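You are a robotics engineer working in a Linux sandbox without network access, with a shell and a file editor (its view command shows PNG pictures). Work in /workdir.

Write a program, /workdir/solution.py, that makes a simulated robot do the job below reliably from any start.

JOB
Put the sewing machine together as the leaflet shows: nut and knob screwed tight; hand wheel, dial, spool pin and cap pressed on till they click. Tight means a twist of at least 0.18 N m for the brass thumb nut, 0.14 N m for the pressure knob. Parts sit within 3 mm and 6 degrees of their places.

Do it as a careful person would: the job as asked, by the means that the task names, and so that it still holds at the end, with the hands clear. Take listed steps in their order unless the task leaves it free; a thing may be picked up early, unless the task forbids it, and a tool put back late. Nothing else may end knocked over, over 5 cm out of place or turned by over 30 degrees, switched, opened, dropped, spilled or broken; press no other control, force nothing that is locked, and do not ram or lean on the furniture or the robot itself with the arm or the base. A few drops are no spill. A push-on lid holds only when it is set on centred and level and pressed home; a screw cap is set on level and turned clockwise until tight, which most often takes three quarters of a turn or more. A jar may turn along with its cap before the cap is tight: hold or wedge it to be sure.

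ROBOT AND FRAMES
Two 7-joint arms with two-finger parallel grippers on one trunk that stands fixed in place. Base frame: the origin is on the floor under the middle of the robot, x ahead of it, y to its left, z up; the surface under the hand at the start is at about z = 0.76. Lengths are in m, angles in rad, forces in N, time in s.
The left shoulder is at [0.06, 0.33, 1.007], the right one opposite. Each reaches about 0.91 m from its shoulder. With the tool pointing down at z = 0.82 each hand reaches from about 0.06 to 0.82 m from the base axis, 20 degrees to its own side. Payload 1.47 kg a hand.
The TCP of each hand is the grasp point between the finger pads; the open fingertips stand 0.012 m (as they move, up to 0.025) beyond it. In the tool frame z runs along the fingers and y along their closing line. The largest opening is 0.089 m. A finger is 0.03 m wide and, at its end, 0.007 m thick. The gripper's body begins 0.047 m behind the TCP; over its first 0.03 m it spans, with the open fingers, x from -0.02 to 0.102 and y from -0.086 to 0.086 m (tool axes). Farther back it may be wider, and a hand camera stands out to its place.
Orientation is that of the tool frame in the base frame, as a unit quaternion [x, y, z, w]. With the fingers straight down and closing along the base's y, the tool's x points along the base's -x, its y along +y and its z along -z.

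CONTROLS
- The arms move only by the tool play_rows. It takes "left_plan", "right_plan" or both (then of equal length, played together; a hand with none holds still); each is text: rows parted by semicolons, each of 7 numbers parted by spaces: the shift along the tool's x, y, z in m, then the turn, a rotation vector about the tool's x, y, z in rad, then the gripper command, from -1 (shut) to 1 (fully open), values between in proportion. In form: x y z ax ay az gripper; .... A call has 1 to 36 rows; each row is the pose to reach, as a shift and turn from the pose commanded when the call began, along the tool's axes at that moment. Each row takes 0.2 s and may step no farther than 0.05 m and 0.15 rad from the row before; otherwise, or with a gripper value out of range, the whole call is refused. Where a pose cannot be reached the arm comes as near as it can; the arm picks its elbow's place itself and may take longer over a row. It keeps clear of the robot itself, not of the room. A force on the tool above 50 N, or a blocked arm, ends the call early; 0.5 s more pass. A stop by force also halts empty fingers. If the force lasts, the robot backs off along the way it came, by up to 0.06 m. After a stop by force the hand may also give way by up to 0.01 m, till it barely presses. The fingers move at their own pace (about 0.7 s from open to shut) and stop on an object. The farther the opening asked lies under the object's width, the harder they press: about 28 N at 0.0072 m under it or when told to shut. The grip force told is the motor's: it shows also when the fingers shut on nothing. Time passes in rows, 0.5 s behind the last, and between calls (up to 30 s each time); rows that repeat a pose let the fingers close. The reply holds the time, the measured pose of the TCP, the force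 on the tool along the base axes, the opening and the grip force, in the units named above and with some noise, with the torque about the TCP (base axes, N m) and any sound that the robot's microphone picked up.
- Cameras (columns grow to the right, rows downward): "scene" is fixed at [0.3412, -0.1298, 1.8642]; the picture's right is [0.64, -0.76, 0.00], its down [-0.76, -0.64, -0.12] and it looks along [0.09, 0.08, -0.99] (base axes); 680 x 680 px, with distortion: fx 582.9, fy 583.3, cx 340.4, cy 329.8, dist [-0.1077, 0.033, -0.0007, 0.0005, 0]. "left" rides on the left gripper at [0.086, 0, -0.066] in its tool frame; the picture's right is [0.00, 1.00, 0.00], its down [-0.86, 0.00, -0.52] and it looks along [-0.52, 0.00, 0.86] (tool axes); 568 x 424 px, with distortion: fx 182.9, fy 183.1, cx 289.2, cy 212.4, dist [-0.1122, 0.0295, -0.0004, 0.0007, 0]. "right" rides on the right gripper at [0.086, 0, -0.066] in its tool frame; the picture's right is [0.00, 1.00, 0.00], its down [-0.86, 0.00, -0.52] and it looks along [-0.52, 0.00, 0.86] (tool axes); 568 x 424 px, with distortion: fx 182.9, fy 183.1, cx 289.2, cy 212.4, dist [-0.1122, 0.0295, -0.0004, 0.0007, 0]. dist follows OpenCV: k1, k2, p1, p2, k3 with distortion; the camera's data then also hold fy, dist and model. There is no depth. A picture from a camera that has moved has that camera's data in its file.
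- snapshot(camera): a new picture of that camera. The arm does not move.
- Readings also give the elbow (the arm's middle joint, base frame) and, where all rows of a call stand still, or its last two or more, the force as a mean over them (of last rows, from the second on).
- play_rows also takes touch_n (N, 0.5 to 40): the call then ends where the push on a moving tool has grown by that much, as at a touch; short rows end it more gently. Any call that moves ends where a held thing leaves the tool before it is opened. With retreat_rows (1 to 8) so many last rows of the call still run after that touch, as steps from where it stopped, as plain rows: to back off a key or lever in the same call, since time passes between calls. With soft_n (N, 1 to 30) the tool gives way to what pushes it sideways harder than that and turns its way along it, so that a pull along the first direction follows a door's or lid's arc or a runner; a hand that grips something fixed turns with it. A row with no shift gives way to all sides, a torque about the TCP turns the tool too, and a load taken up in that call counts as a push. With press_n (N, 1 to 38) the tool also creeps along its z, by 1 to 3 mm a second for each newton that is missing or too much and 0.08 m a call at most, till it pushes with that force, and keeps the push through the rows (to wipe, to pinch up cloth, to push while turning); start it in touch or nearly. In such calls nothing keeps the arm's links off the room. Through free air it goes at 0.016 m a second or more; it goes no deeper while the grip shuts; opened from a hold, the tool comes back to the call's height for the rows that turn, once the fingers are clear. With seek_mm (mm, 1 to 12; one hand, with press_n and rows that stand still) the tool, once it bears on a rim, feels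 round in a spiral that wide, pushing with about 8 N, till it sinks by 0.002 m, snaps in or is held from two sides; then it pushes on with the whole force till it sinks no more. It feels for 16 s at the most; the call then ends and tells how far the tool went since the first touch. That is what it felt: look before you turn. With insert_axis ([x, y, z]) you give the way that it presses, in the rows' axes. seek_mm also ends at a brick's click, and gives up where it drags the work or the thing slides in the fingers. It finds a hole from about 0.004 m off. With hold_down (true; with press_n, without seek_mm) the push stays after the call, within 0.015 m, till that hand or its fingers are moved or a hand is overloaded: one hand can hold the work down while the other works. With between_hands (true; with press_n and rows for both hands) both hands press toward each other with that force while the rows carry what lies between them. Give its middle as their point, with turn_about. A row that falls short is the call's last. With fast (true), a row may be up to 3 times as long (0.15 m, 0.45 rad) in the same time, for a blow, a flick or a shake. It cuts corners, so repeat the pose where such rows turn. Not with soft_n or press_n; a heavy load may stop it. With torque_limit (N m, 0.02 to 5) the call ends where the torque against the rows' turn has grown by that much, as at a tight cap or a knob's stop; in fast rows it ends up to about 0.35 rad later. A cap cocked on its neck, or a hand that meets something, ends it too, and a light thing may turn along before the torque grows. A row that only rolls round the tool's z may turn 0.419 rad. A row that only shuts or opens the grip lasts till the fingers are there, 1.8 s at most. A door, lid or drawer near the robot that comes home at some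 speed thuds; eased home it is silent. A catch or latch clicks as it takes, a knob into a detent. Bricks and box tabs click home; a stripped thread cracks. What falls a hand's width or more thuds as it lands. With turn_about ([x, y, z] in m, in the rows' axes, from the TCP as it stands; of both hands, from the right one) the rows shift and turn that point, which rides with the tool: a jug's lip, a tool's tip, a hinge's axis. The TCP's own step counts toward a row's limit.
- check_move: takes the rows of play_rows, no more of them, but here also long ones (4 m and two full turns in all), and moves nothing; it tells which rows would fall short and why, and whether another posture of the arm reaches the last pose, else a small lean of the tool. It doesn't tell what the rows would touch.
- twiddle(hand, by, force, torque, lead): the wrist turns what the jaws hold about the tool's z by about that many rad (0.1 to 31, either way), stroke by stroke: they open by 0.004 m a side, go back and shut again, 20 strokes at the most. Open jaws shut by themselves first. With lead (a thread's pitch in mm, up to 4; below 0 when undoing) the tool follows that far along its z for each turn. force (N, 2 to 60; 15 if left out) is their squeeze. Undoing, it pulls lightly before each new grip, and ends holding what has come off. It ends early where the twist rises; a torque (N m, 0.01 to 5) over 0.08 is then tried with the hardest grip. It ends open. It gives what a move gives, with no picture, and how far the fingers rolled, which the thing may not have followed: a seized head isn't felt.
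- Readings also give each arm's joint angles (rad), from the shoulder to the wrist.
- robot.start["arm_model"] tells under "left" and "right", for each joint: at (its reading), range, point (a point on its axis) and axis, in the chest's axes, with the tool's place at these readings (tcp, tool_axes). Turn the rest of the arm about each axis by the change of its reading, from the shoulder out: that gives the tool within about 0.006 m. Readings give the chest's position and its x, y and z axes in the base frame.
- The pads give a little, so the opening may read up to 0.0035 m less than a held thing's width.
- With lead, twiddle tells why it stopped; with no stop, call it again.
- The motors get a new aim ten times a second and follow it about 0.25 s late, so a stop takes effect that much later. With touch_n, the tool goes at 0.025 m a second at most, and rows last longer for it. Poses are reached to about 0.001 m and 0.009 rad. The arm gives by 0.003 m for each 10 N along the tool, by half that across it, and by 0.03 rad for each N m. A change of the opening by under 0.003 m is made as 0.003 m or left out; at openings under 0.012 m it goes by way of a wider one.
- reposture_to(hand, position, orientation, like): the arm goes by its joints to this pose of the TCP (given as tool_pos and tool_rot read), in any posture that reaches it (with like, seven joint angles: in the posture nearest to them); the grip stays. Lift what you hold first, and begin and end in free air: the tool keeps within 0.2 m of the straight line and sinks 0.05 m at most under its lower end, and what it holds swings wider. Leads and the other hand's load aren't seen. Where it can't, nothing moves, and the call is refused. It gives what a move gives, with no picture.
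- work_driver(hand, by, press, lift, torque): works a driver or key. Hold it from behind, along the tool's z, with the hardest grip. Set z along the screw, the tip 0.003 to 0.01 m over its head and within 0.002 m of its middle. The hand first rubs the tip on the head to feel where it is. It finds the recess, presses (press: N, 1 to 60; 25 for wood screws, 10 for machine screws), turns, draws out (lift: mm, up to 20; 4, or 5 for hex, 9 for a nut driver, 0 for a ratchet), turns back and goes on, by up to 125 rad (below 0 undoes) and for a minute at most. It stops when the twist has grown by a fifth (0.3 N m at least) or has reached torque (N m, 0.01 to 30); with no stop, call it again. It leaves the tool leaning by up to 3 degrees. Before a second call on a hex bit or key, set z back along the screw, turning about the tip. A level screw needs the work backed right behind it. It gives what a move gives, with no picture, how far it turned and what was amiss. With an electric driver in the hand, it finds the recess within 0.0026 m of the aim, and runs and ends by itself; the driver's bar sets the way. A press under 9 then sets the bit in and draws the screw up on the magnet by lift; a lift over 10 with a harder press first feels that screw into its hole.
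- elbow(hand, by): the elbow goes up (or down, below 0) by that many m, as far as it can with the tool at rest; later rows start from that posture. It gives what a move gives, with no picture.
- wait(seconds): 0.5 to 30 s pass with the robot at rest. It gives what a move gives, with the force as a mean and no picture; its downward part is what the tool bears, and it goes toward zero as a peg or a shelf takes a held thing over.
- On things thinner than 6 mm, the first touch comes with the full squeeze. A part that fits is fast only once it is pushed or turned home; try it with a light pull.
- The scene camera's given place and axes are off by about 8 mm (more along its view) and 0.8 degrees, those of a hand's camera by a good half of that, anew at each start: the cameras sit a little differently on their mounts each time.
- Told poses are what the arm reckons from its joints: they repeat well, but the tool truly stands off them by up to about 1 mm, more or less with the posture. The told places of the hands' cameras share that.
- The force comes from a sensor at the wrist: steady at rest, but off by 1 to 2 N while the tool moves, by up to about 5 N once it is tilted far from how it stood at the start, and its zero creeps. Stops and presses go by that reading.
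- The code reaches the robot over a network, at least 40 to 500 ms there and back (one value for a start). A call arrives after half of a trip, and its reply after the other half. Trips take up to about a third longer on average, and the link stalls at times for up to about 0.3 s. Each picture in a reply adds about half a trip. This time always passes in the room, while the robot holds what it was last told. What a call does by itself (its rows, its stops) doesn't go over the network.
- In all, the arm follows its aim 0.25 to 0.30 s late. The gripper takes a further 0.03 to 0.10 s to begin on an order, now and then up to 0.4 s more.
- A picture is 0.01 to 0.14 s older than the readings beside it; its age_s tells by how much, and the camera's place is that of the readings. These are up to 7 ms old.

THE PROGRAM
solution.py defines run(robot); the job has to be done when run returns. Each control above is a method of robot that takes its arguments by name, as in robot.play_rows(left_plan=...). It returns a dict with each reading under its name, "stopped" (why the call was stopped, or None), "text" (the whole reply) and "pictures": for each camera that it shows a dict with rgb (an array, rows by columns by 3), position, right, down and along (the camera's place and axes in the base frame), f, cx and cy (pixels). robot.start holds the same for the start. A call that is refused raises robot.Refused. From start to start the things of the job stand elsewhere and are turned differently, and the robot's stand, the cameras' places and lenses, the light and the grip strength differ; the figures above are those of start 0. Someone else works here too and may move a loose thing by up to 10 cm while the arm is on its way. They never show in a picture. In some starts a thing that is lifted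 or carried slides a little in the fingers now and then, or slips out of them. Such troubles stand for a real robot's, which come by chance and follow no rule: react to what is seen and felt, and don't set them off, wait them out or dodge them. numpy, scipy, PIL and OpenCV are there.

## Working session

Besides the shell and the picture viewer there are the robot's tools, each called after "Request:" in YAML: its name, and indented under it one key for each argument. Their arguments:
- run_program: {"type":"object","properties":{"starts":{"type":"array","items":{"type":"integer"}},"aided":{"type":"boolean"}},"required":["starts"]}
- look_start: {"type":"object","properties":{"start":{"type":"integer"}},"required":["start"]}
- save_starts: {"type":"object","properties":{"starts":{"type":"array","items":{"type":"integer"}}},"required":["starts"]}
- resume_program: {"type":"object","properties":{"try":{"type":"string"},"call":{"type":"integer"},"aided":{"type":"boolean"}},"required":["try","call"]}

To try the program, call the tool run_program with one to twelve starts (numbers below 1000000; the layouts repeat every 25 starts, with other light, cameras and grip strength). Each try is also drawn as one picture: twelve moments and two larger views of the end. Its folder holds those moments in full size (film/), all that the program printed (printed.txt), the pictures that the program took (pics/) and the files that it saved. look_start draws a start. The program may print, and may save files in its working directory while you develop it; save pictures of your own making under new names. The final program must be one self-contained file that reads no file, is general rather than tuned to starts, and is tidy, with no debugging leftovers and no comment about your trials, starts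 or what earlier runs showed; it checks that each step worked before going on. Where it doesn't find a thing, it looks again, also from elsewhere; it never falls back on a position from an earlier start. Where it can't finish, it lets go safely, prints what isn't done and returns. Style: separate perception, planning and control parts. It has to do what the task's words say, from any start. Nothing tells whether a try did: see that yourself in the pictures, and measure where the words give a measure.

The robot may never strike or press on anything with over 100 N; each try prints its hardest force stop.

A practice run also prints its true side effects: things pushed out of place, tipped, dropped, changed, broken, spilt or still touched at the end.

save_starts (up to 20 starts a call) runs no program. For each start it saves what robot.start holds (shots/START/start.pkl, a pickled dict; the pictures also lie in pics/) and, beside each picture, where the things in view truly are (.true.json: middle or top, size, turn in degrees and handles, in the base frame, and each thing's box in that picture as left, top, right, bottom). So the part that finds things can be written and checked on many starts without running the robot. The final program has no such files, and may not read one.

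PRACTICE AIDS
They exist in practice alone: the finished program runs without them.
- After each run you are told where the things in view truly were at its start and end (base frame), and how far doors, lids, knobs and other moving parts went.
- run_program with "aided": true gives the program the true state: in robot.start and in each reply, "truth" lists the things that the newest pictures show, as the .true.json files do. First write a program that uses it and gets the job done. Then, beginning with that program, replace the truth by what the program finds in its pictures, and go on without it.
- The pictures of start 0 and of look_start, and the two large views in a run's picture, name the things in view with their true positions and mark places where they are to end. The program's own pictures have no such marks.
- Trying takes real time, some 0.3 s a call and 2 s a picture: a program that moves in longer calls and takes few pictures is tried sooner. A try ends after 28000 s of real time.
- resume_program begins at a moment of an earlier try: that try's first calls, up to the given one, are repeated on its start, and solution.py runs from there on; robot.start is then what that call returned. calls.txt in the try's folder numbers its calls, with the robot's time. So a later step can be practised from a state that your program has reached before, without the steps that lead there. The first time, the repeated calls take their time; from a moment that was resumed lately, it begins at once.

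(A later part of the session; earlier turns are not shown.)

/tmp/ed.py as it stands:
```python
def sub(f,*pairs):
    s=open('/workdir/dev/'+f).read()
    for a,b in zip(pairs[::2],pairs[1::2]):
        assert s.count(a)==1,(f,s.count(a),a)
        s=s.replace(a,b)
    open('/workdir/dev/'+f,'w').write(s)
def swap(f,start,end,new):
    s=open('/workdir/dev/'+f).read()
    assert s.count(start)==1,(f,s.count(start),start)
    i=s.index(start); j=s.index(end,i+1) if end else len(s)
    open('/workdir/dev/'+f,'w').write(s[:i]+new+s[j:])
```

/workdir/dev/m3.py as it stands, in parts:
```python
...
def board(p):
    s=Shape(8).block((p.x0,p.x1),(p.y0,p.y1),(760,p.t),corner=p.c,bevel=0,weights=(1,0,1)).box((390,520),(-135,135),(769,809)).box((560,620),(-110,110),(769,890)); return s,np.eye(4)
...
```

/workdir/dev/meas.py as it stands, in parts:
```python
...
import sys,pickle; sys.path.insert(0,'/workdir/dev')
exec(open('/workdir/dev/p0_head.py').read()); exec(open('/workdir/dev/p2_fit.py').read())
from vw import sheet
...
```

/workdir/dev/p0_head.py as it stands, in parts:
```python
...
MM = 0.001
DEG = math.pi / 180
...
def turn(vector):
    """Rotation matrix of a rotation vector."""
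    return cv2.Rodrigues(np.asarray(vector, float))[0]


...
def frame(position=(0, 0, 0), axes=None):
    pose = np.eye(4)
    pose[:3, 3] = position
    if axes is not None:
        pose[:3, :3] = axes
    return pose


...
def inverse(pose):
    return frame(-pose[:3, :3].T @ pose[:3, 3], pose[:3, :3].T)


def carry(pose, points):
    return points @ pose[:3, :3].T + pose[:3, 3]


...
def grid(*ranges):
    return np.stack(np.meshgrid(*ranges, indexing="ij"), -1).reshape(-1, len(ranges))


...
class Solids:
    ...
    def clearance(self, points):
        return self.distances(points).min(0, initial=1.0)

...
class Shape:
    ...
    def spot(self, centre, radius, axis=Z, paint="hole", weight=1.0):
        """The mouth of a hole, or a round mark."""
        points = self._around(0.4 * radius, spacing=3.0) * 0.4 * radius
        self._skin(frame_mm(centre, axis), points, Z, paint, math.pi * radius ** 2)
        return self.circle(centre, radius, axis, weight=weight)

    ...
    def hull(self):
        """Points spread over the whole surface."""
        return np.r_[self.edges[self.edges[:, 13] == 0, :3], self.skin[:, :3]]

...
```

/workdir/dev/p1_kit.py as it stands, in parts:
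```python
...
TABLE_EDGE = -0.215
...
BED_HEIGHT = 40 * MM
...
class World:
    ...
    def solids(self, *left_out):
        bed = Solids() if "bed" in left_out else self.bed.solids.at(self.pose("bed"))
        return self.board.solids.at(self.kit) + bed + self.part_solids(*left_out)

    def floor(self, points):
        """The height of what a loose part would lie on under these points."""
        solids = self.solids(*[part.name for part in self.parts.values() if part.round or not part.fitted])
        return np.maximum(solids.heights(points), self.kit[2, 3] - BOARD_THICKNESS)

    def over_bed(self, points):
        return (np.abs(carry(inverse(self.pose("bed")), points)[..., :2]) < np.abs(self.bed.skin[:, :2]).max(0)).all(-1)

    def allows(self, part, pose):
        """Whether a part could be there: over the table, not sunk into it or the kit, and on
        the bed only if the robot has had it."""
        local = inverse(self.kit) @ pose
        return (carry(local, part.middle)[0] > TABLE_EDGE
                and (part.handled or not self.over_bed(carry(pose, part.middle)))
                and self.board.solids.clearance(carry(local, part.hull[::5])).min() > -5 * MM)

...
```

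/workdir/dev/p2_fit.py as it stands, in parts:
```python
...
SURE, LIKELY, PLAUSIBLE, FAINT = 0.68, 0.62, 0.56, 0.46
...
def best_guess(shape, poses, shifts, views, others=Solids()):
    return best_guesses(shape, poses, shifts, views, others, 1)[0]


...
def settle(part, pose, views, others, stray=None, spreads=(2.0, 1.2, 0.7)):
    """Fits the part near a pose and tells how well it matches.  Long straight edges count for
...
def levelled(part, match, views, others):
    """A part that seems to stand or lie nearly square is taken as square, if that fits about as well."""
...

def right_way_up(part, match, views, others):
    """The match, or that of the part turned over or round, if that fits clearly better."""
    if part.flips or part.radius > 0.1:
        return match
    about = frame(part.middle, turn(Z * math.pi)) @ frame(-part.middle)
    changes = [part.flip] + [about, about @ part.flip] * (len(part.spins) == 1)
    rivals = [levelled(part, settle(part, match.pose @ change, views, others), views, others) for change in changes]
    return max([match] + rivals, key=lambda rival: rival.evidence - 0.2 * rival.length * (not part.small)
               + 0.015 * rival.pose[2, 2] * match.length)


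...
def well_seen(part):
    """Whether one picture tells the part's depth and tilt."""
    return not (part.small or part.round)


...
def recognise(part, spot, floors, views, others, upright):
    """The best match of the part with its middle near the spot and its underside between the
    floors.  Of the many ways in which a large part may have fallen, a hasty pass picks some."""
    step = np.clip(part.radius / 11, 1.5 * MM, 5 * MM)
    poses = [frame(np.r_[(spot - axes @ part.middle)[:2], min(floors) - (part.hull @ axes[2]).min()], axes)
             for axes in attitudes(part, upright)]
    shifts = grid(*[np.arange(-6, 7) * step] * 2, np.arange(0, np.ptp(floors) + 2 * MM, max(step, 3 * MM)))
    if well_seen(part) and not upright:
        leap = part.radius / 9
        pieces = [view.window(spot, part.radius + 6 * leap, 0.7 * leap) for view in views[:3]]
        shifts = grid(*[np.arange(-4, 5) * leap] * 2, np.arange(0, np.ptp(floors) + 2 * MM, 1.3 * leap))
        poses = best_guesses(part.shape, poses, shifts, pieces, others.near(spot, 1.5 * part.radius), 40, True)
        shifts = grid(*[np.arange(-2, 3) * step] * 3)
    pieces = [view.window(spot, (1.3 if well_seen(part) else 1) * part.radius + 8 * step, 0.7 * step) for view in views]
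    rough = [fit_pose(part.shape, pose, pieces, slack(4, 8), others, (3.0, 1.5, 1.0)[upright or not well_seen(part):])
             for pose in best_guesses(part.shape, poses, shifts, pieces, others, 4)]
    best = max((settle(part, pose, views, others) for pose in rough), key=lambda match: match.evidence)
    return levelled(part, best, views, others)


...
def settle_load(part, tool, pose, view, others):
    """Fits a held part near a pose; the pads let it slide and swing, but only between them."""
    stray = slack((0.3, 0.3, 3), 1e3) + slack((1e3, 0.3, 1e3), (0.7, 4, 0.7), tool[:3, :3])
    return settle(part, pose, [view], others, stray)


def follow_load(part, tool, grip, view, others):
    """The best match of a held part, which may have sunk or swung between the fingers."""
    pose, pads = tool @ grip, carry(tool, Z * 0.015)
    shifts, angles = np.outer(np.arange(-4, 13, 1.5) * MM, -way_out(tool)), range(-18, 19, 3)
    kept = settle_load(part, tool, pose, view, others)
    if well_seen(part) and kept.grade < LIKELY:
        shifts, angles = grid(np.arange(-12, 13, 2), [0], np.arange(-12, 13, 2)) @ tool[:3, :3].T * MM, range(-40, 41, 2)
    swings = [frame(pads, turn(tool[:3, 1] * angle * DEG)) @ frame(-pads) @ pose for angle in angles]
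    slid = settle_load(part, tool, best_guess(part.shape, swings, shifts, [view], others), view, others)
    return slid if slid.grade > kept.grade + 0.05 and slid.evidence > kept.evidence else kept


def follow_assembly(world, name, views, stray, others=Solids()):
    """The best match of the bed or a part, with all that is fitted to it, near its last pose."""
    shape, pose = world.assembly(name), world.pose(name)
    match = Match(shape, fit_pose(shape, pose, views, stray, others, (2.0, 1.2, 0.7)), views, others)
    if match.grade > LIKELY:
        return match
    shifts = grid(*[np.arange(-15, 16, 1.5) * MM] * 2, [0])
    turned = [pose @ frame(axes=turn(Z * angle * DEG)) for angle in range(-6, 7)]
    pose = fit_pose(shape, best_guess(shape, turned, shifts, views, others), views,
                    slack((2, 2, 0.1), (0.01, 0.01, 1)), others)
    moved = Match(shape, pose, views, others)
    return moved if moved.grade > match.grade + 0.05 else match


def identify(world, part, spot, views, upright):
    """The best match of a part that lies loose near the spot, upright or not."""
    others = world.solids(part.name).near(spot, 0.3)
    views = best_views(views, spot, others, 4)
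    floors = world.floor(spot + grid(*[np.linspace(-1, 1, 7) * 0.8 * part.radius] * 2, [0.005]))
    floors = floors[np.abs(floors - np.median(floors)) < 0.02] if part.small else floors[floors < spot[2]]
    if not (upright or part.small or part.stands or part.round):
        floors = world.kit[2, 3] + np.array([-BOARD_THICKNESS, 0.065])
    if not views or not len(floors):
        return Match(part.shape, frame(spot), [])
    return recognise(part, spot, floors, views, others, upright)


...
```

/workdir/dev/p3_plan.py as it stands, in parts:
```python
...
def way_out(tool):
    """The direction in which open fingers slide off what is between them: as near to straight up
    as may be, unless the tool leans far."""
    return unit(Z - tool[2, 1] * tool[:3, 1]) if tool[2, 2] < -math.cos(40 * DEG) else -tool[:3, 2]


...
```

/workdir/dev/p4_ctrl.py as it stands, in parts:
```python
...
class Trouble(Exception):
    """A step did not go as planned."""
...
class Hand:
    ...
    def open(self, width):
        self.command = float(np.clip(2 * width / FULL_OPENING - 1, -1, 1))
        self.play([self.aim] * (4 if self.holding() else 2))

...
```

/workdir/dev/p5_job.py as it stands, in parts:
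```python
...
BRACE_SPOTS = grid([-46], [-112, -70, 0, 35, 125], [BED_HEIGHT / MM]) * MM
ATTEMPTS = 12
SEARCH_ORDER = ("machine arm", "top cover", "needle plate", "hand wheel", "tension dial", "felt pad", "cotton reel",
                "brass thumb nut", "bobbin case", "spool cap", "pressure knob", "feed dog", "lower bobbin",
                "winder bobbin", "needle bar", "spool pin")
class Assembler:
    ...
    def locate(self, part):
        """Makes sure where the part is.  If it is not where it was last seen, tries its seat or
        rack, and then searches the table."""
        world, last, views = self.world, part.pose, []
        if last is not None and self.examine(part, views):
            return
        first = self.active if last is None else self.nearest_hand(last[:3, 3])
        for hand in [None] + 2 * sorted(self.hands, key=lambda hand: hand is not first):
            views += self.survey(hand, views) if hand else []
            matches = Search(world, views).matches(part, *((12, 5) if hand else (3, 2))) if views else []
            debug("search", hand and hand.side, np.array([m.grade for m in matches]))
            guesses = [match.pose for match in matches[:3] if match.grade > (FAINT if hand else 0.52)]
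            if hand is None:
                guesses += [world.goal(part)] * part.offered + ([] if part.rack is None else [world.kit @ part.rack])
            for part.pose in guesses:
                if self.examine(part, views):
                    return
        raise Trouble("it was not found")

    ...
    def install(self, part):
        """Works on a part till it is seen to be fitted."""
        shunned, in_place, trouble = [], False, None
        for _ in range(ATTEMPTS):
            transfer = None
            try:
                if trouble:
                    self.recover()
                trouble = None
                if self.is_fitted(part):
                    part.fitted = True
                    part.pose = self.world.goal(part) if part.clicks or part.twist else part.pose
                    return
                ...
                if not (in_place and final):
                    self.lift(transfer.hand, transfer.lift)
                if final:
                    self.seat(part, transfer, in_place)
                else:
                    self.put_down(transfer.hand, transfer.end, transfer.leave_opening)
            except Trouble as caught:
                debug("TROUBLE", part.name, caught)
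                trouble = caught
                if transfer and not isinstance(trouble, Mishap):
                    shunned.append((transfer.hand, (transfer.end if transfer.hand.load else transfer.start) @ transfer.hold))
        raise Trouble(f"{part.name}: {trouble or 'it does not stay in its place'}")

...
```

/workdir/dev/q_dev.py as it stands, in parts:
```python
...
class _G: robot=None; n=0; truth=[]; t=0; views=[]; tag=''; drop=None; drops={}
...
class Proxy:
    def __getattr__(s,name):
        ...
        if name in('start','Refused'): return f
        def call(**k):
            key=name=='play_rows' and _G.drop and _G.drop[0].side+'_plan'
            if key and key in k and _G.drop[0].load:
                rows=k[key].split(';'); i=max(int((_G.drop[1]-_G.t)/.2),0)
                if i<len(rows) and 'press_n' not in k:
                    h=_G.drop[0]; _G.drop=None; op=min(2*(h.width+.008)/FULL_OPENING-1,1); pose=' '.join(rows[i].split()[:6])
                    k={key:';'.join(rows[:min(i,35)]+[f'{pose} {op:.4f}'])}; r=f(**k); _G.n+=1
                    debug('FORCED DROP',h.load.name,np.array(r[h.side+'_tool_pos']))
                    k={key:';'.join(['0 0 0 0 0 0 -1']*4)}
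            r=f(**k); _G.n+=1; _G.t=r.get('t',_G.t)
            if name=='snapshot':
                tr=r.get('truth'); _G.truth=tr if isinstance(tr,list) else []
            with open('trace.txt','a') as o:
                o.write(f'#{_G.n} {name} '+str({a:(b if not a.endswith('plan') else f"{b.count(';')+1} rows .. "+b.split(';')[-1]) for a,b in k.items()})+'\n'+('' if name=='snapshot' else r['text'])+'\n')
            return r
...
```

```bash
cd /workdir/dev; cat p1_kit.py
```

```text
# The kit's frame lies on the board under the middle of the bed.  A part's frame lies in the face
# on which it is seated, and the part goes home along its own -z.

TABLE_HEIGHT = 0.76
TABLE_EDGE = -0.215
BOARD_THICKNESS = 9 * MM
BED_HEIGHT = 40 * MM


def board_shape():
    """The table, and the board with its rim and the racks that the parts come on."""
    s = Shape(8.0).box((TABLE_EDGE / MM, 700), (-900, 900), (-60, -9)).box((-170, 170), (-340, 340), (-30, 0))
    s.patch((-160, 160), (-330, 330), 0, "wood", 40).patch((-80, 170), (-150, 150), 0, None)
    for side in (-1, 1):
        s.box(sorted((165 * side, 170 * side)), (-340, 340), (-9, 3))
        s.box((-170, 170), sorted((335 * side, 340 * side)), (-9, 3))
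        s.box((-142, -108), (45 * side - 3, 45 * side + 7), (0, 8))
        s.box((96 + 30 * side, 104 + 30 * side), (174, 216), (0, 8))
    s.box((-144, -126), (186, 214), (0, 4)).box((80, 142), (-236, -213), (0, 10))
    s.box((98, 122), (268, 292), (0, 112)).box((98, 122), (-297, -273), (0, 12.6))
    return s.box((103, 163), (29, 49), (0, 76)).cylinder((-125, -200, 0), 8, (0, 8))


def bed_shape():
    s = Shape(3.0).block((-65.1, 65.1), (-135.2, 135.2), (10, 40), "cream", 14.6, 0, (0, 0, 1), False)
    well = (54.9, 115.1)
    s.box((-65, 65), (-127, well[0]), (0, 40)).box((-57, 57), (-135, 0), (0, 40))
    s.box((-60, 60), (well[1], 135), (0, 40)).box((-48, 32), well, (0, 18.4))
    s.box((-65, -54.5), (0, 125), (0, 40)).box((38.5, 65), (0, 125), (0, 40))
    s.box((-56, -48), well, (0, 36)).box((32, 40), well, (0, 36))
    s.patch((-57, 41), (52, 118), 40, None).patch((-46, 30), (57, 113), 18.4, "hole")
    s.rectangle((-54.5, 38.5), well, 40).rectangle((-48, 32), well, 18.4, 0.3)
    for x in (-48, 32):
        s.line((x, well[0], 36), (x, well[1], 36), weight=0.5)
    s.circle((-26, 85, 23), 19.15).circle((-26, 85, 23), 16.55).cylinder((-26, 85, 0), 19.15, (18, 22))
    for y in (77, 93):
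        s.cylinder((14, y, 0), 2.1, (18, 26))
    s.box((-15, 39), (-114, -56), (40, 49.7))
    s.rectangle((-15, 39), (-114, -56), 49.7, 0.3).rectangle((-12, 36), (-111, -59), 49.7, 0.3)
    return s.lathe([(3.95, 52, 0, None), (3.95, 179.5, 1, None), (0, 179.5, 0, None)], (12, -85, 0))


def case_shape():
    return Shape(1.5).lathe([(0, 0, 0, "black"), (14.6, 0, 0.5, None), (15.9, 1.4, 0.5, "black"),
                             (15.9, 9, 1, "black"), (11.05, 9, 1, "black"), (11.05, 2, 0.3, "black"),
                             (0, 2, 0, None)])


def dog_shape():
    s = Shape(1.5).block((-10, 10), (-13.9, 13.9), (0, 12.9), "brass", 1.5, 0.5)
    for y in (-13, 0, 13):
        s.patch((-9.5, 9.5), (y - 1.8, y + 1.8), 15, None)
        s.block((-9, 9), (y - 1.1, y + 1.1), (12.9, 15), "steel", weights=(0, 0, 0.3))
    for y in (-8, 8):
        s.patch((-3.3, 3.3), (y - 3.3, y + 3.3), 12.9, None)
    for y, (z, up) in ((y, end) for y in (-8, 8) for end in ((12.9, Z), (0, -Z))):
        s.spot((0, y, z), 2.76, up)
    return s


def bobbin_shape():
    s = Shape(1.5).lathe([(3.4, 0, 0, "steel"), (10.1, 0, 1, None), (10.1, 0.8, 0, None),
                          (9.3, 0.8, 0, "pink"), (9.3, 11.2, 0, None), (10.1, 11.2, 0, None),
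                          (10.1, 12, 1, "steel"), (3.4, 12, 0, None)])
    return s.spot((0, 0, 12), 2.95).spot((0, 0, 0), 2.95, -Z)


def plate_shape():
    s = Shape(3.0).block((-45.6, 45.6), (-29.1, 29.1), (0, 4.2), "steel", 0.5, 0.5)
    s.block((-35, 3), (-21.9, -12.1), (4.2, 15.7), "steel", weights=(0.5, 1, 0))
    s.block((-35, 3), (-20.7, -13.3), (15.7, 16.7), "steel", weights=(0, 0, 1))
    for y in (-12.5, 0, 12.5):
        s.patch((11, 33), (y - 2, y + 2), 4.2, None).rectangle((12, 32.3), (y - 1.44, y + 1.44), 4.2)
    return s.spot((6, 0, 4.2), 2.0)


def arm_shape():
    s = Shape(3.0).block((-22.2, 22.2), (-24, 156), (76.4, 115.5), "teal", 4.8, 4.8, (0, 0, 1))
    for side in (-1, 1):
        s.line((22.2 * side, 36, 76.4), (22.2 * side, 148.4, 76.4), side * X, -Z, 1.5)
    s.block((-22.2, 22.2), (-24, 24), (0, 112), "teal", 4.8, 0, (0.3, 1, 0))
    s.block((-28.6, 28.6), (148.4, 192.3), (43, 120.6), "teal", 6.6, 6.6)
    s.patch((-11, 11), (15, 113), 115.5, None)
    s.rectangle((-9.9, 9.9), (16.6, 111.6), 115.5).rectangle((-3.1, 3.1), (16.6, 111.6), 115.5)
    s.spot((0, 0, 115.5), 4.63).spot((-14.3, 170.3, 120.6), 3.75).circle((-14.3, 170.3, 120.6), 5.95)
    s.spot((-22.2, 104.8, 94.5), 3.42, -X).spot((0, -24, 90), 4.4, -Y)
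    s.lathe([(2.7, 120.6, 0, None), (2.7, 131.6, 1, None), (0, 131.6, 0, None)], (15.6, 170.2, 0))
    s.lathe([(2.6, 115.5, 0, None), (2.6, 121.3, 0, None), (1, 123.3, 1, None)], (0, 128.1, 0))
    return s.box((-20, 20), (158, 182), (2, 43))


def cover_shape():
    s = Shape(3.0).block((-19.1, 19.1), (-22.1, 142.1), (0, 10), "cream", 8.3)
    s.patch((-8, 8), (90, 106), 10, None)
    for y, radius in ((0, 4.6), (52, 3.17), (128, 3.5)):
        s.patch((-radius, radius), (y - radius, y + radius), 10, None)
        s.spot((0, y, 10), radius).spot((0, y, 0), radius, -Z)
    return s.lathe([(6.9, 10, 0, None), (6.9, 12.9, 1, "steel"), (2.48, 12.9, 0, "steel"),
                    (2.48, 25.2, 0, None), (1.2, 27.2, 1, None), (0, 27.2, 0, None)], (0, 98, 0))


def knob_shape():
    return Shape(1.5).lathe([(0, 0, 0, "black"), (11.8, 0, 0.5, None), (12.5, 0.7, 0.5, "black"),
                             (12.5, 12.5, 1, "black"), (10.9, 16.3, 1, "black"), (0, 16.3, 0, None)])


def nut_shape():
    s = Shape(1.5).lathe([(4.6, 0, 0, "brass"), (9, 0, 0.5, "brass"), (9, 4.6, 0, "brass"),
                          (13.5, 4.6, 1, "brass"), (13.5, 13.35, 0, None), (12.85, 14, 1, "brass"),
                          (4.6, 14, 0, None)])
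    return s.spot((0, 0, 14), 4.1).spot((0, 0, 0), 4.1, -Z)


def bar_shape():
    return Shape(1.5).lathe([(0, -108, 0, None), (0.8, -108, 0.1, None), (0.8, -85, 0, None),
                             (3, -85, 0, "steel"), (3, 0, 0, None), (7, 0, 1, "steel"),
                             (7, 15, 1, None), (5, 17, 1, "steel"), (0, 17, 0, None)])


def pin_shape():
    return Shape(1.5).lathe([(0, -9, 0, None), (1.5, -9, 0.5, None), (2.8, -7, 0, "steel"),
                             (2.8, 0, 0, None), (8, 0, 1, None), (8, 3.5, 1, "steel"),
                             (3.05, 3.5, 0, "steel"), (3.05, 46, 0, None), (2.1, 48, 0, "steel"),
                             (2.1, 55, 0, None), (1, 56.5, 1, None), (0, 56.5, 0, None)])


def dial_shape():
    return Shape(1.5).lathe([(0, -10.5, 0, None), (1.5, -10.5, 1, None), (3, -8.5, 0, "steel"),
                             (3, 0, 0, "red"), (13.9, 0, 1, "red"), (13.9, 17.3, 0, None),
                             (12.9, 19.3, 1, "red"), (0, 19.3, 0, None)])


def wheel_shape():
    s = Shape(2.0).lathe([(0, -13, 0, None), (2, -13, 1, None), (3.7, -11, 0, "steel"),
                          (3.7, 0, 0, "cream"), (32.9, 0, 1, "cream"), (36, 3, 1, "steel"),
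                          (36, 15.1, 1, "cream"), (32.9, 18.1, 1, "cream"), (0, 18.1, 0, None)])
    return s.circle((0, 0, 18.1), 27.9).circle((0, 0, 18.1), 10)


def felt_shape():
    s = Shape(1.5).lathe([(4.2, 0, 0, "green"), (13.9, 0, 1, "green"), (13.9, 4, 1, "green"),
                          (4.2, 4, 0, None)])
    return s.spot((0, 0, 4), 3.6, paint=None).spot((0, 0, 0), 3.6, -Z, None)


def reel_shape():
    s = Shape(1.5).lathe([(5, 0, 0, "pink"), (10.5, 0, 0, None), (12.4, 0, 1, None), (12.4, 2, 0, "pink"),
                          (12.4, 38, 0, None), (12.4, 40, 1, None), (10.5, 40, 0, "pink"), (5, 40, 0, None)])
    for z, up in ((40, Z), (0, -Z)):
        s.spot((0, 0, z), 3.5, up).circle((0, 0, z), 11, up, weight=0.5)
    return s


def cap_shape():
    s = Shape(1.5).lathe([(3, 0, 0, "white"), (12.05, 0, 1, "white"), (12.05, 8.6, 1, "white"),
                          (10.1, 12, 1, "white"), (0, 12, 0, None)])
    return s.spot((0, 0, 0), 2.4, -Z)


class Grip:
    """Two facing patches by which a part can be held.  In the grip's frame the fingers close
    along y, and the patches span x by z.  A grip with a cost is for a part that has fallen over."""

    def __init__(self, width, z, x=(0, 0), y=0.0, spin=0.0, cost=0.0):
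        self.width, self.cost = width * MM, cost
        self.frame = frame((0, y * MM, 0), turn(Z * spin))
        spans = [np.linspace(a, b, min(max(round(2 * (b - a)), 1), 40)) for a, b in (x, z)]
        self.patch = grid(spans[0], [0], spans[1]) * MM


class Part:
    """A piece of the machine: how it looks and is held, where it comes and where it belongs.

    spins: in how many turns about its z it is the same; flips: either end may be up.
    rack: its pose in the kit as packed, if it has one; seat: its pose on its carrier.
    depth: how far it slides to go home; clicks: it is pressed on; twist: what makes it tight;
    thread: the pitch and length of its thread; blends: its empty seat looks much like it.
    """

    def __init__(self, name, shape, grips, carrier, seat, depth, rack=None, spins=24, flips=False,
                 clicks=False, twist=0.0, thread=(0.0, 0.0), balance=None, blends=False):
        self.name, self.shape, self.grips = name, shape, grips
        self.carrier, self.seat, self.depth, self.rack = carrier, seat, depth * MM, rack
        self.clicks, self.twist, self.flips, self.round = clicks, twist, flips, spins > 2
        self.blends = blends
        self.pitch, self.thread = np.array(thread) * MM
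        self.hull = shape.hull()
        self.middle = (self.hull.min(0) + self.hull.max(0)) / 2
        self.radius = np.linalg.norm(self.hull - self.middle, axis=1).max()
        self.balance = self.middle if balance is None else np.array(balance) * MM
        self.spins = np.array([frame(axes=turn(Z * 2 * math.pi * i / spins)) for i in range(spins)])
        girth = np.linalg.norm(self.hull[:, :2], axis=1)
        body = self.hull[girth > 0.7 * girth.max(), 2]
        self.flip = frame((body.min() + body.max()) * Z, turn(Y * math.pi))
        self.small = self.radius < 0.04
        self.stands = self.hull[:, 2].min() > -MM and self.radius < 0.1
        self.on_post = self.round and self.stands and carrier not in ("bed", "bobbin case")
        self.pivots = self.radius > 0.055
        self.sideways = seat[2, 2] < 0.5
        self.slender = girth.max() < 0.3 * self.radius
        self.pose = None
        self.fast = not (clicks or twist)
        self.handled = self.offered = self.fitted = False


def kit_parts():
    """The parts in the order of the leaflet."""
    by_x = math.pi / 2
    bobbin, bobbin_grips = bobbin_shape(), [Grip(20.2, (0, 12))]
    return [
        Part("bobbin case", case_shape(), [Grip(31.8, (1.5, 9))], "bed", frame_mm((-26, 85, 18.4)), 5,
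             blends=True),
        Part("feed dog", dog_shape(), [Grip(27.8, (1, 12.5), (-8, 8)), Grip(20, (1, 12.5), (-12, 12), 0, by_x)],
             "bed", frame_mm((14, 85, 18.4)), 8, spins=2),
        Part("lower bobbin", bobbin, bobbin_grips, "bobbin case", frame_mm((0, 0, 2.4)), 7, flips=True),
        Part("needle plate", plate_shape(), [Grip(10, (5, 15.5), (-34, 2), -17), Grip(58.2, (0, 4.2), (-45, 45), cost=2)],
             "bed", frame_mm((-8, 85, 36)), 4, frame_mm((100, 195, 8)), spins=1),
        Part("machine arm", arm_shape(), [Grip(44.4, (82, 111), (30, 140), 0, by_x), Grip(48, (8, 72), (-18, 18), cost=2)],
             "bed", frame_mm((12, -85, 40)), 139.5, frame_mm((133, -85, 0)), spins=1, balance=(0, 79, 80)),
        Part("top cover", cover_shape(), [Grip(38.2, (0, 10), (-10, 130), 0, by_x)], "machine arm",
             frame_mm((0, 0, 115.5)), 24, frame_mm((-125, -58, 8)), spins=1),
        Part("brass thumb nut", nut_shape(), [Grip(27, (4.6, 13.3))], "top cover",
             frame_mm((0, 0, 10.3)), 14, twist=0.18, thread=(1.25, 8)),
        Part("pressure knob", knob_shape(), [Grip(25, (1, 12.5))], "machine arm",
             frame_mm((15.6, 170.2, 120.6)), 11, twist=0.14, thread=(1.0, 6)),
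        Part("needle bar", bar_shape(), [Grip(14, (0, 15))], "machine arm",
             frame_mm((-14.3, 170.3, 120.6)), 108, frame_mm((110, 280, 112.3)), balance=(0, 0, 0)),
        Part("spool pin", pin_shape(), [Grip(6.1, (5, 16)), Grip(6.1, (14, 45), cost=2)], "top cover", frame_mm((0, 52, 10)), 9,
             frame_mm((110, -285, 13)), clicks=True),
        Part("tension dial", dial_shape(), [Grip(27.8, (0, 17))], "machine arm",
             frame_mm((-22.2, 104.8, 94.5), -X), 10.5, frame_mm((-125.3, 200, 14), -X), clicks=True),
        Part("hand wheel", wheel_shape(), [Grip(72, (3, 15))], "machine arm",
             frame_mm((0, -24, 90), -Y), 13, frame_mm((111, -215.4, 36.3), -Y), clicks=True),
        Part("winder bobbin", bobbin, bobbin_grips, "top cover", frame_mm((0, 98, 12.9)), 14.3, flips=True),
        Part("felt pad", felt_shape(), [Grip(27.8, (0, 4))], "spool pin", frame_mm((0, 0, 3.5)), 53,
             frame_mm((-125, -200, 8)), flips=True),
        Part("cotton reel", reel_shape(), [Grip(24.8, (2, 38))], "spool pin", frame_mm((0, 0, 7.5)), 49,
             flips=True),
        Part("spool cap", cap_shape(), [Grip(24.1, (0, 8.6))], "spool pin", frame_mm((0, 0, 47.5)), 9,
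             clicks=True),
    ]


LENS = frame((0.0863, 0, -0.0666), turn(-Y * math.asin(0.517)) @ turn(Z * math.pi / 2))
FULL_OPENING = 0.089


def finger_reach(width):
    """How far the fingertips stand beyond the TCP; they swing forward as they shut."""
    return math.sqrt(0.055 ** 2 - (width / 2 - 0.0089) ** 2) - 0.0299


@functools.lru_cache(maxsize=None)
def gripper_boxes(width):
    """The hand at an opening in whole millimetres: boxes in the tool frame, each with the
    margin that is to be kept round it."""
    tip, inner = finger_reach(width * MM) / MM, width / 2
    boxes = []
    for side in (-1, 1):
        for x, y, z, margin in ((15, (0, 7), (-13, 0), 0), (15, (0, 12), (-42, -13), 0),
                                (14, (0, 20), (-58, -42), 1.5), (8, (10, 34), (-70, -50), 3),
                                (8, (25, 50 - 0.2 * inner), (-88, -60), 3)):
            boxes.append(((-x, x), sorted((side * (inner + y[0]), side * (inner + y[1]))),
                          (tip + z[0], tip + z[1]), margin))
    return boxes + [((-22, 37), (-52, 52), (-80, -47), 4), ((-35, 38), (-50, 50), (-200, -80), 5),
                    ((-57, -30), (-18, 18), (-122, -80), 5), ((38, 80), (-8, 8), (-128, -88), 5),
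                    ((74, 116), (-16, 16), (-100, -65), 5)]


@functools.lru_cache(maxsize=None)
def gripper_points(width):
    """Points over the hand's surface, with their margins."""
    points, margins = [], []
    for *spans, margin in gripper_boxes(width):
        ranges = [np.linspace(a, b, math.ceil((b - a) / (5 + 1.5 * margin)) + 1) for a, b in spans]
        block = grid(*ranges)
        points.append(block[((block == block.min(0)) | (block == block.max(0))).any(1)])
        margins.append(np.full(len(points[-1]), margin))
    return np.concatenate(points) * MM, np.concatenate(margins) * MM


@functools.lru_cache(maxsize=None)
def gripper_solids(width):
    """What of a hand stands in its own camera's way."""
    shape = Shape()
    for x, y, z, _ in gripper_boxes(width)[:-2]:
        shape.box(x, y, z, -0.9)
    return shape.solids


class World:
    """What is known of the kit and its parts."""

    def __init__(self):
        self.board, self.bed = board_shape(), bed_shape()
        self.parts = {part.name: part for part in kit_parts()}
        self.kit = None
        self.bed_shift = np.eye(4)

    def pose(self, name):
        return self.kit @ self.bed_shift if name == "bed" else self.parts[name].pose

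    def rack_up(self, kit):
        """Notes where the kit lies, and takes it that what is packed on racks is still there."""
        self.kit = kit
        for part in self.parts.values():
            part.pose = None if part.rack is None else kit @ part.rack

    def goal(self, part):
        carrier = self.pose(part.carrier)
        return None if carrier is None else carrier @ part.seat

    def part_solids(self, *left_out):
        return sum((part.shape.solids.at(part.pose) for part in self.parts.values()
                    if part.pose is not None and part.name not in left_out), Solids())

    def solids(self, *left_out):
        bed = Solids() if "bed" in left_out else self.bed.solids.at(self.pose("bed"))
        return self.board.solids.at(self.kit) + bed + self.part_solids(*left_out)

    def floor(self, points):
        """The height of what a loose part would lie on under these points."""
        solids = self.solids(*[part.name for part in self.parts.values() if part.round or not part.fitted])
        return np.maximum(solids.heights(points), self.kit[2, 3] - BOARD_THICKNESS)

    def over_bed(self, points):
        return (np.abs(carry(inverse(self.pose("bed")), points)[..., :2]) < np.abs(self.bed.skin[:, :2]).max(0)).all(-1)

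    def allows(self, part, pose):
        """Whether a part could be there: over the table, not sunk into it or the kit, and on
        the bed only if the robot has had it."""
        local = inverse(self.kit) @ pose
        return (carry(local, part.middle)[0] > TABLE_EDGE
                and (part.handled or not self.over_bed(carry(pose, part.middle)))
                and self.board.solids.clearance(carry(local, part.hull[::5])).min() > -5 * MM)

    def carriers(self, part):
        """The names of all that the part is built on, down to the bed."""
        return ["bed"] if part.carrier == "bed" else [part.carrier] + self.carriers(self.parts[part.carrier])

    def riders(self, name):
        return [part for part in self.parts.values() if part.fitted and name in self.carriers(part)]

    def assembly(self, name):
        """The bed or a part with all that has been fitted to it, as one shape."""
        shape = self.bed if name == "bed" else self.parts[name].shape
        for part in self.riders(name):
            shape = shape.joined(part.shape, inverse(self.pose(name)) @ part.pose)
        return shape

    def move(self, name, pose):
        """Notes a new pose of the bed or a part; what is fitted to it goes along."""
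        change = pose @ inverse(self.pose(name))
        for part in self.riders(name):
            part.pose = change @ part.pose
        if name == "bed":
            self.bed_shift = inverse(self.kit) @ pose
        else:
            self.parts[name].pose = pose

    def at_seat(self, part, pose):
        goal = self.goal(part)
        return goal is not None and np.linalg.norm(carry(pose, part.middle) - carry(goal, part.middle)) < 5 * MM

    def at_rack(self, part, pose):
        return part.rack is not None and np.linalg.norm((pose - self.kit @ part.rack)[:3, 3]) < 5 * MM

    def seat_offset(self, part):
        """How far the part lies beside the axis of its seat, and how far before the seat."""
        offset = carry(inverse(self.goal(part)), part.pose[:3, 3])
        return np.linalg.norm(offset[:2]), offset[2]
```

```bash
cd /workdir/dev; cat /tmp/t55.py; cat /tmp/t53.py; cat /tmp/ed.py; cat lib.py; sed -n 1,40p p4_ctrl.py
```

```text
exec(open('/workdir/dev/lib.py').read())
import re,os
for run in sys.argv[1:]:
    _,V=load_try(run)
    sts=sorted(int(f.split('_')[-1][:-4]) for f in glob.glob(f'/workdir/runs/{run}/state_*.pkl'))
    seen=0
    for l in open(f'/workdir/runs/{run}/printed.txt',errors='ignore'):
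        m=re.match(r'\[(\d+) .*examine (top cover|needle plate) (\d) ([\d.]+) .* at \[(.*?)\].*true tilt (\d+)',l)
        if not m or float(m[4])<.6: continue
        n=int(m[1]); s=max(x for x in sts if x<=n); a,_=load_try(run,f'state_{s}.pkl'); w=a.world; p=w.parts[m[2]]
        views=[v for k,v in V.items() if k<=n][-int(m[3]):]; c=np.array(m[5].split(),float)*MM
        if w.goal(p) is not None and np.linalg.norm(c-carry(w.goal(p),p.middle))<.01: continue
        others=w.solids(p.name).near(c,.4)
        if p.pose is not None and np.linalg.norm(carry(p.pose,p.middle)-c)<.005: match=follow_part(p,p.pose,views,others)
        else:
            if seen>1: continue
            seen+=1; match=identify(w,p,c,views,True)
        about=frame(p.middle,turn(Z*math.pi))@frame(-p.middle)
        R=[match]+[levelled(p,settle(p,match.pose@ch,views,others),views,others) for ch in (p.flip,about,about@p.flip)]
        print(run,n,p.name,'tt',m[6],'len',round(match.length),' '.join(f'(g{r.grade:.2f} z{r.pose[2,2]:.1f} {((r.evidence-.2*r.length)-(match.evidence-.2*match.length))/match.length:+.3f} e{r.edges:.2f})' for r in R),flush=True)
exec(open('/workdir/dev/lib.py').read())
import os
cases=[('023_start148','machine arm',150,181,190),('023_start148','machine arm',215,235,243),('023_start149','machine arm',108,127,137),('023_start127','machine arm',113,113,120),('023_start127','machine arm',113,136,145),('023_start125','needle plate',75,75,82),('023_start125','needle plate',75,95,103),('023_start146','needle plate',76,76,83),('021_start108','top cover',0,223,235),('023_start125','top cover',373,373,379)]
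for i in map(int,sys.argv[1:]):
    run,name,st,n0,n1=cases[i]
    _,V=load_try(run)
    sts=sorted(int(f.split('_')[-1][:-4]) for f in glob.glob(f'/workdir/runs/{run}/state_*.pkl')); s=max(x for x in sts if x<=n0+1)
    a,n=load_try(run,f'state_{s}.pkl'); w=a.world; p=w.parts[name]; p.pose=None; p.handled=True
    views=[v for k,v in V.items() if n0<k<=n1]
    T=[t for v in views for t in v.truth if t['name']==name]; T=T[-1] if T else None
    t=time.process_time(); S=Search(w,views); sp=S.spots(p,12)
    print(run,name,len(views),'true',T and (T['centre'],T['tilt']),'spot dist',T and [round(np.linalg.norm((x-T['centre'])[:2])/MM) for x,_ in sp],flush=True)
    M=S.matches(p,12,5)
    print('    ',[(round(m.grade,2),T and round(np.linalg.norm(carry(m.pose,p.middle)-T['centre'])/MM),round(angle_between(m.pose[:3,2],Z)/DEG)) for m in M[:4]],f'{time.process_time()-t:.0f}s',flush=True)
def sub(f,*pairs):
    s=open('/workdir/dev/'+f).read()
    for a,b in zip(pairs[::2],pairs[1::2]):
        assert s.count(a)==1,(f,s.count(a),a)
        s=s.replace(a,b)
    open('/workdir/dev/'+f,'w').write(s)
def swap(f,start,end,new):
    s=open('/workdir/dev/'+f).read()
    assert s.count(start)==1,(f,s.count(start),start)
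    i=s.index(start); j=s.index(end,i+1) if end else len(s)
    open('/workdir/dev/'+f,'w').write(s[:i]+new+s[j:])
import sys,pickle,glob,json,time; sys.path.insert(0,'/workdir/dev')
for _f in sorted(glob.glob('/workdir/dev/p[0-9]*.py')): exec(compile(open(_f).read(),_f,'exec'))
from vw import sheet
np.set_printoptions(precision=2,suppress=True,linewidth=170)
def overlay(view,items,c,half,n=360,gain=1.3,others=Solids()):
    c=np.array(c); u=view.project(np.array([c]))[0]; r=half/np.linalg.norm(c-view.eye)*view.focal[0]/max(.6,unit(c-view.eye)@view.pose[:3,2]); s=n/(2*r)
    M=np.array([[s,0,n/2-s*u[0]],[0,s,n/2-s*u[1]]]); im=np.clip(cv2.warpAffine(view.rgb,M,(n,n),flags=cv2.INTER_CUBIC)*gain,0,255).astype(np.uint8)
    for shape,pose in items:
        t=Trace(shape,pose,view,others,2)
        if len(t.index)<1: continue
        g,sup=t.misses(t.pixels,.7)
        for p,q in zip(t.pixels,sup):
            cv2.circle(im,tuple(np.round((M@np.r_[p,1])*8).astype(int)),7,(0,255,0) if q>.4 else (255,0,0),-1,cv2.LINE_AA,3)
    return im
def mmdeg(d): return np.round(np.r_[d[:3]*1e3,d[3:]/DEG],2)
RUNS=['008_start14','009_start26','009_start27','010_start43','010_start44','010_start45','010_start47']
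def load_run(run):
    d=pickle.load(open(f'/workdir/runs/{run}/log.pkl','rb')); w=World(); w.kit=d['kit']; cams={}
    for s in HANDS: cams[s]=Camera(); vars(cams[s]).update(d['cams'][s])
    for p in w.parts.values():
        if p.rack is not None: p.pose=w.kit@p.rack
    vs=[]
    for e in d['log']:
        v=View(e['picture'],cams[e['side']],gripper_solids(round(e['width']/MM))); v.tag=e['tag']; v.truth=e['truth']; v.side=e['side']; vs.append(v)
    return w,vs,d
for _n in ('_G','Proxy'): globals()[_n]=type(_n,(),{})
class _U(pickle.Unpickler):
    def find_class(s,m,n): return globals()[n] if m in('<run_path>',) else super().find_class(m,n)
def load_try(run,name='views.pkl'):
    a,V=_U(open(glob.glob(f'/workdir/runs/{run}*/{name}')[0],'rb')).load()
    if name=='views.pkl' and not V:
        f=open(glob.glob(f'/workdir/runs/{run}*/views.bin')[0],'rb')
        try:
            while True:
                v=View.__new__(View); vars(v).update(pickle.load(f)); b=Solids(); vars(b).update(v.blockers); v.blockers=b; v.camera=a.hands[HANDS.index(v.side)].camera; V.append(v)
        except EOFError: pass
    for new in kit_parts():
        old=a.world.parts[new.name]; new.handled=getattr(old,'handled',False); new.offered=getattr(old,'offered',False); new.pose,new.fitted,new.fast=old.pose,old.fitted,getattr(old,"fast",True); a.world.parts[new.name]=new
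    a.world.board,a.world.bed=board_shape(),bed_shape()
    for h,o in zip(a.hands,a.hands[::-1]): h.neighbour=Shape().box((-90, 140), (-115, 115), (-350, 60)).solids.at(o.rest)+Shape().cylinder((*o.kinematics.shoulder[:2] / MM, 0), 130, (600, 1300)).solids
    return a,({v.n:v for v in V} if name=='views.pkl' else V)
def measure(build,params,items,others=Solids(),fitpose=True,rounds=(2.0,1.2,.7,.6)):
    """Gauss-Newton on shape parameters (mm). items: list of [pose, views]."""
    names=list(params); x=np.array([params[k] for k in names],float); x0=x.copy()
    for spread in rounds:
        for it in range(2):
            s=build(**dict(zip(names,x))); H=np.eye(len(x))/9; g=(x0-x)/9
            ds=[build(**dict(zip(names,x+1e-3*e))) for e in np.eye(len(x))]
            for item in items:
                if fitpose: item[0]=fit_pose(s,item[0],item[1],slack(1,1),others,(spread,))
                for t in traces_of(s,item[0],item[1],others,math.ceil(2.2*spread+.5)):
                    eye=carry(inverse(item[0]),t.view.eye)
                    J=np.array([dot(t.view.project(carry(item[0],d.outline(eye)[0][t.index]))-t.pixels,t.normal)/1e-3 if len(d.edges)==len(s.edges) else 0*t.weight for d in ds]).T
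                    gap,sup=t.misses(t.pixels,spread); wt=t.weight*sup/.8
                    H+=J.T@(J*wt[:,None]); g+=J.T@(wt*gap)
            x+=np.linalg.solve(H,g)
    sd=np.sqrt(np.diag(np.linalg.inv(H)))
    print(', '.join(f'{k}={v:.2f}±{e:.2f}' for k,v,e in zip(names,x,sd))); return build(**dict(zip(names,x)))


# =============================================================================
# 4. Control
# =============================================================================

PECKS = np.array([radius * MM * heading(angle * DEG)
                  for radius, first in ((1.6, 0), (2.9, 30)) for angle in range(first, 360, 60)])
YIELD = 0.2 * MM    # how far the tool gives way for each newton


class Trouble(Exception):
    """A step did not go as planned."""


class Mishap(Trouble):
    """A trouble that came by chance, so that the same step may well work next time."""


class Hand:
    """One arm with its gripper and camera.  `pose` is where the tool is, `aim` where it was
    last sent; `load` is the part that it holds, `grip` that part's pose in the tool frame, and
    `pictured_grip` that pose as the camera alone makes it out."""

    def __init__(self, robot, side):
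        self.robot, self.side = robot, side
        self.kinematics = Kinematics(robot.start, side)
        self.camera = Camera()
        self.load = self.grip = self.pictured_grip = None
        self.command = 1.0
        self.offset = np.zeros(3)
        self.sounds = ""
        self.update(robot.start)
        self.first_view = self._view(robot.start, 1.0)
        self.aim = self.pose
        shoulder = self.kinematics.shoulder
        self.rest = frame(shoulder + [0.27, 0.25 * shoulder[1], 0.13], pointing_down(-np.sign(shoulder[1]) * math.pi / 2))
        self.foot = Shape().cylinder((*shoulder[:2] / MM, 0), 80, (600, 1080)).solids
        self.berth = (Shape().box((-90, 140), (-115, 115), (-350, 60)).solids.at(self.rest)
                      + Shape().cylinder((*shoulder[:2] / MM, 0), 130, (600, 1300)).solids)
```

```bash
cd /workdir/dev; cat > /tmp/e7.py <<'EOF'
exec(open('/tmp/ed.py').read())
sub('p4_ctrl.py','''    """A trouble that came by chance, so that the same step may well work next time."""
''','''    """A trouble that came by chance, so that the same step may well work next time."""


class Missing(Trouble):
    """A part was looked for everywhere in vain."""
''')
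sub('p5_job.py','raise Trouble("it was not found")','raise Missing("it was not found")',
 '''        shunned, in_place, trouble = [], False, None
        for _ in range(ATTEMPTS):
''','''        shunned, in_place, trouble, searches = [], False, None, 0
        for _ in range(ATTEMPTS):
''',
 '''                trouble = caught
''','''                trouble, searches = caught, searches + isinstance(caught, Missing)
                if searches == SEARCHES:
                    break
''',
 'ATTEMPTS = 12\n','ATTEMPTS = 12\nSEARCHES = 2\n',
 'right_way_up(part, match, views, others)','right_way_up(world, part, match, views, others)')
sub('p1_kit.py','''        local = inverse(self.kit) @ pose
        return (carry(local, part.middle)[0] > TABLE_EDGE
                and (part.handled or not self.over_bed(carry(pose, part.middle)))
                and self.board.solids.clearance(carry(local, part.hull[::5])).min() > -5 * MM)
''','''        middle = carry(pose, part.middle)
        return (carry(inverse(self.kit), middle)[0] > TABLE_EDGE and (part.handled or not self.over_bed(middle))
                and self.solids(*self.parts).clearance(carry(pose, part.hull)).min() > -5 * MM)
''','''over the table, not sunk into it or the kit, and on
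        the bed only if the robot has had it."""''','''over the table, not sunk into it, the board or the
        bed, and on the bed only if the robot has had it."""''')
sub('p2_fit.py','def right_way_up(part, match, views, others):','def right_way_up(world, part, match, views, others):',
'''    return max([match] + rivals, key=lambda rival: rival.evidence - 0.2 * rival.length * (not part.small)
''','''    rivals = [rival for rival in rivals if world.allows(part, rival.pose)]
    return max([match] + rivals, key=lambda rival: rival.evidence - 0.2 * rival.length * (not part.small)
''',
'''    """The best match of the part with its middle near the spot and its underside between the
    floors.''','''    """Some good matches of the part with its middle near the spot and its underside between the
    floors.''',
'''    best = max((settle(part, pose, views, others) for pose in rough), key=lambda match: match.evidence)
    return levelled(part, best, views, others)
''','''    return [settle(part, pose, views, others) for pose in rough]
''',
'''    floors = world.floor(spot + grid(*[np.linspace(-1, 1, 7) * 0.8 * part.radius] * 2, [0.005]))
    floors = floors[np.abs(floors - np.median(floors)) < 0.02] if part.small else floors[floors < spot[2]]
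''','''    above = 0.005 if part.small else max(world.kit[2, 3] + BED_HEIGHT + MM - spot[2], 0)
    floors = world.floor(spot + grid(*[np.linspace(-1, 1, 7) * 0.8 * part.radius] * 2, [above]))
    floors = floors[np.abs(floors - np.median(floors)) < 0.02] if part.small else floors
''',
'''    return recognise(part, spot, floors, views, others, upright)
''','''    best = max(recognise(part, spot, floors, views, others, upright),
               key=lambda match: (world.allows(part, match.pose), match.evidence))
    return levelled(part, best, views, others)
''')
swap('p2_fit.py','def follow_load(','def follow_assembly(','''def follow_load(part, tool, grip, view, others):
    """The best match of a held part, which may have sunk or swung between the fingers.  A large
    one is sought farther off if it is not made out nearby."""
    pose, pads = tool @ grip, carry(tool, Z * 0.015)
    best = settle_load(part, tool, pose, view, others)
    searches = [(1.0, np.outer(np.arange(-4, 13, 1.5) * MM, -way_out(tool)), range(-18, 19, 3))]
    if well_seen(part):
        searches += [(least, grid(span, [0], span) @ tool[:3, :3].T * MM, range(-40, 41, 2))
                     for least, span in ((LIKELY, np.arange(-12, 13, 2)), (0.5, np.arange(-40, 41, 2.5)))]
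    for least, shifts, angles in searches:
        if best.grade < least:
            swings = [frame(pads, turn(tool[:3, 1] * angle * DEG)) @ frame(-pads) @ pose for angle in angles]
            slid = settle_load(part, tool, best_guess(part.shape, swings, shifts, [view], others), view, others)
            best = slid if slid.grade > best.grade + 0.05 and slid.evidence > best.evidence else best
    return best


''')
sub('q_dev.py',"""        def call(**k):
""","""        def call(**k):
            if (time.process_time()>1500 or _G.n>1700) and not getattr(_G,'capped',0): _G.capped=1; raise RuntimeError('CAP')
""")
EOF
python /tmp/e7.py; echo '{"until":null,"state":null}' > cfg.json; grep -n "def hull" -A12 p0_head.py; grep -n "def heights" -A14 p0_head.py; grep -a " load " ../runs/021_start1*/printed.txt | grep -a "load 4[0-9]\.\|load 3[5-9]\.\|load [89]\.\|load 10\." | awk '{print $6}' | sort -n | head -20 | tr '\n' ' '; for r in ../runs/021_start*; do grep -a "ALL DONE\|Error" $r/printed.txt | head -1; done
```

```text
333:    def hull(self):
334-        """Points spread over the whole surface."""
335-        return np.r_[self.edges[self.edges[:, 13] == 0, :3], self.skin[:, :3]]
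336-
337-    def outline(self, eye):
338-        """Edge points as seen from the eye, and their weights (zero where they face away)."""
339-        point, tangent, n1, n2 = (self.edges[:, i:i + 3] for i in (0, 3, 6, 9))
340-        bevel, side, _, weight = self.edges[:, 12:].T
341-        mitre = (n1 + n2) / (1 + dot(n1, n2))[:, None]
342-        core = point - (bevel * (side == 0))[:, None] * mitre
343-        sight = eye - core
344-        sight -= dot(sight, tangent)[:, None] * tangent
345-        lean = np.minimum(bevel / (np.linalg.norm(sight, axis=1) + 1e-9), 1)
147:    def heights(self, points):
148-        """The top of the highest upright solid under each of the points."""
149-        over = (np.abs(self.local(points)[..., :2]) <= self.halves[:, None, :2]).all(-1)
150-        tops = (self.poses[:, 2, 3] + self.halves[:, 2])[:, None]
151-        return np.where(over & (tops < points[:, 2]), tops, 0).max(0, initial=0)
152-
153-    def hide(self, points, eye):
154-        """Which of the points can't be seen from the eye."""
155-        if not len(self.poses) or not len(points):
156-            return np.zeros(len(points), bool)
157-        start = self.local(points)
158-        ray = self.local(eye[None]) - start + 1e-12
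159-        half = self.halves[:, None] - 0.3 * MM
160-        a, b = (-half - start) / ray, (half - start) / ray
161-        enter, leave = np.minimum(a, b).max(-1), np.maximum(a, b).min(-1)
0.57 0.58 0.59 0.6 0.61 0.62 0.62 0.63 0.63 0.63 0.64 0.64 0.65 0.65 0.65 0.65 0.65 0.66 0.66 0.66 [927 t2242 c267] ALL DONE
[834 t1989 c222] ALL DONE
ValueError: zero-size array to reduction operation minimum which has no identity
[703 t1861 c299] ALL DONE
[680 t1751 c262] ALL DONE
```

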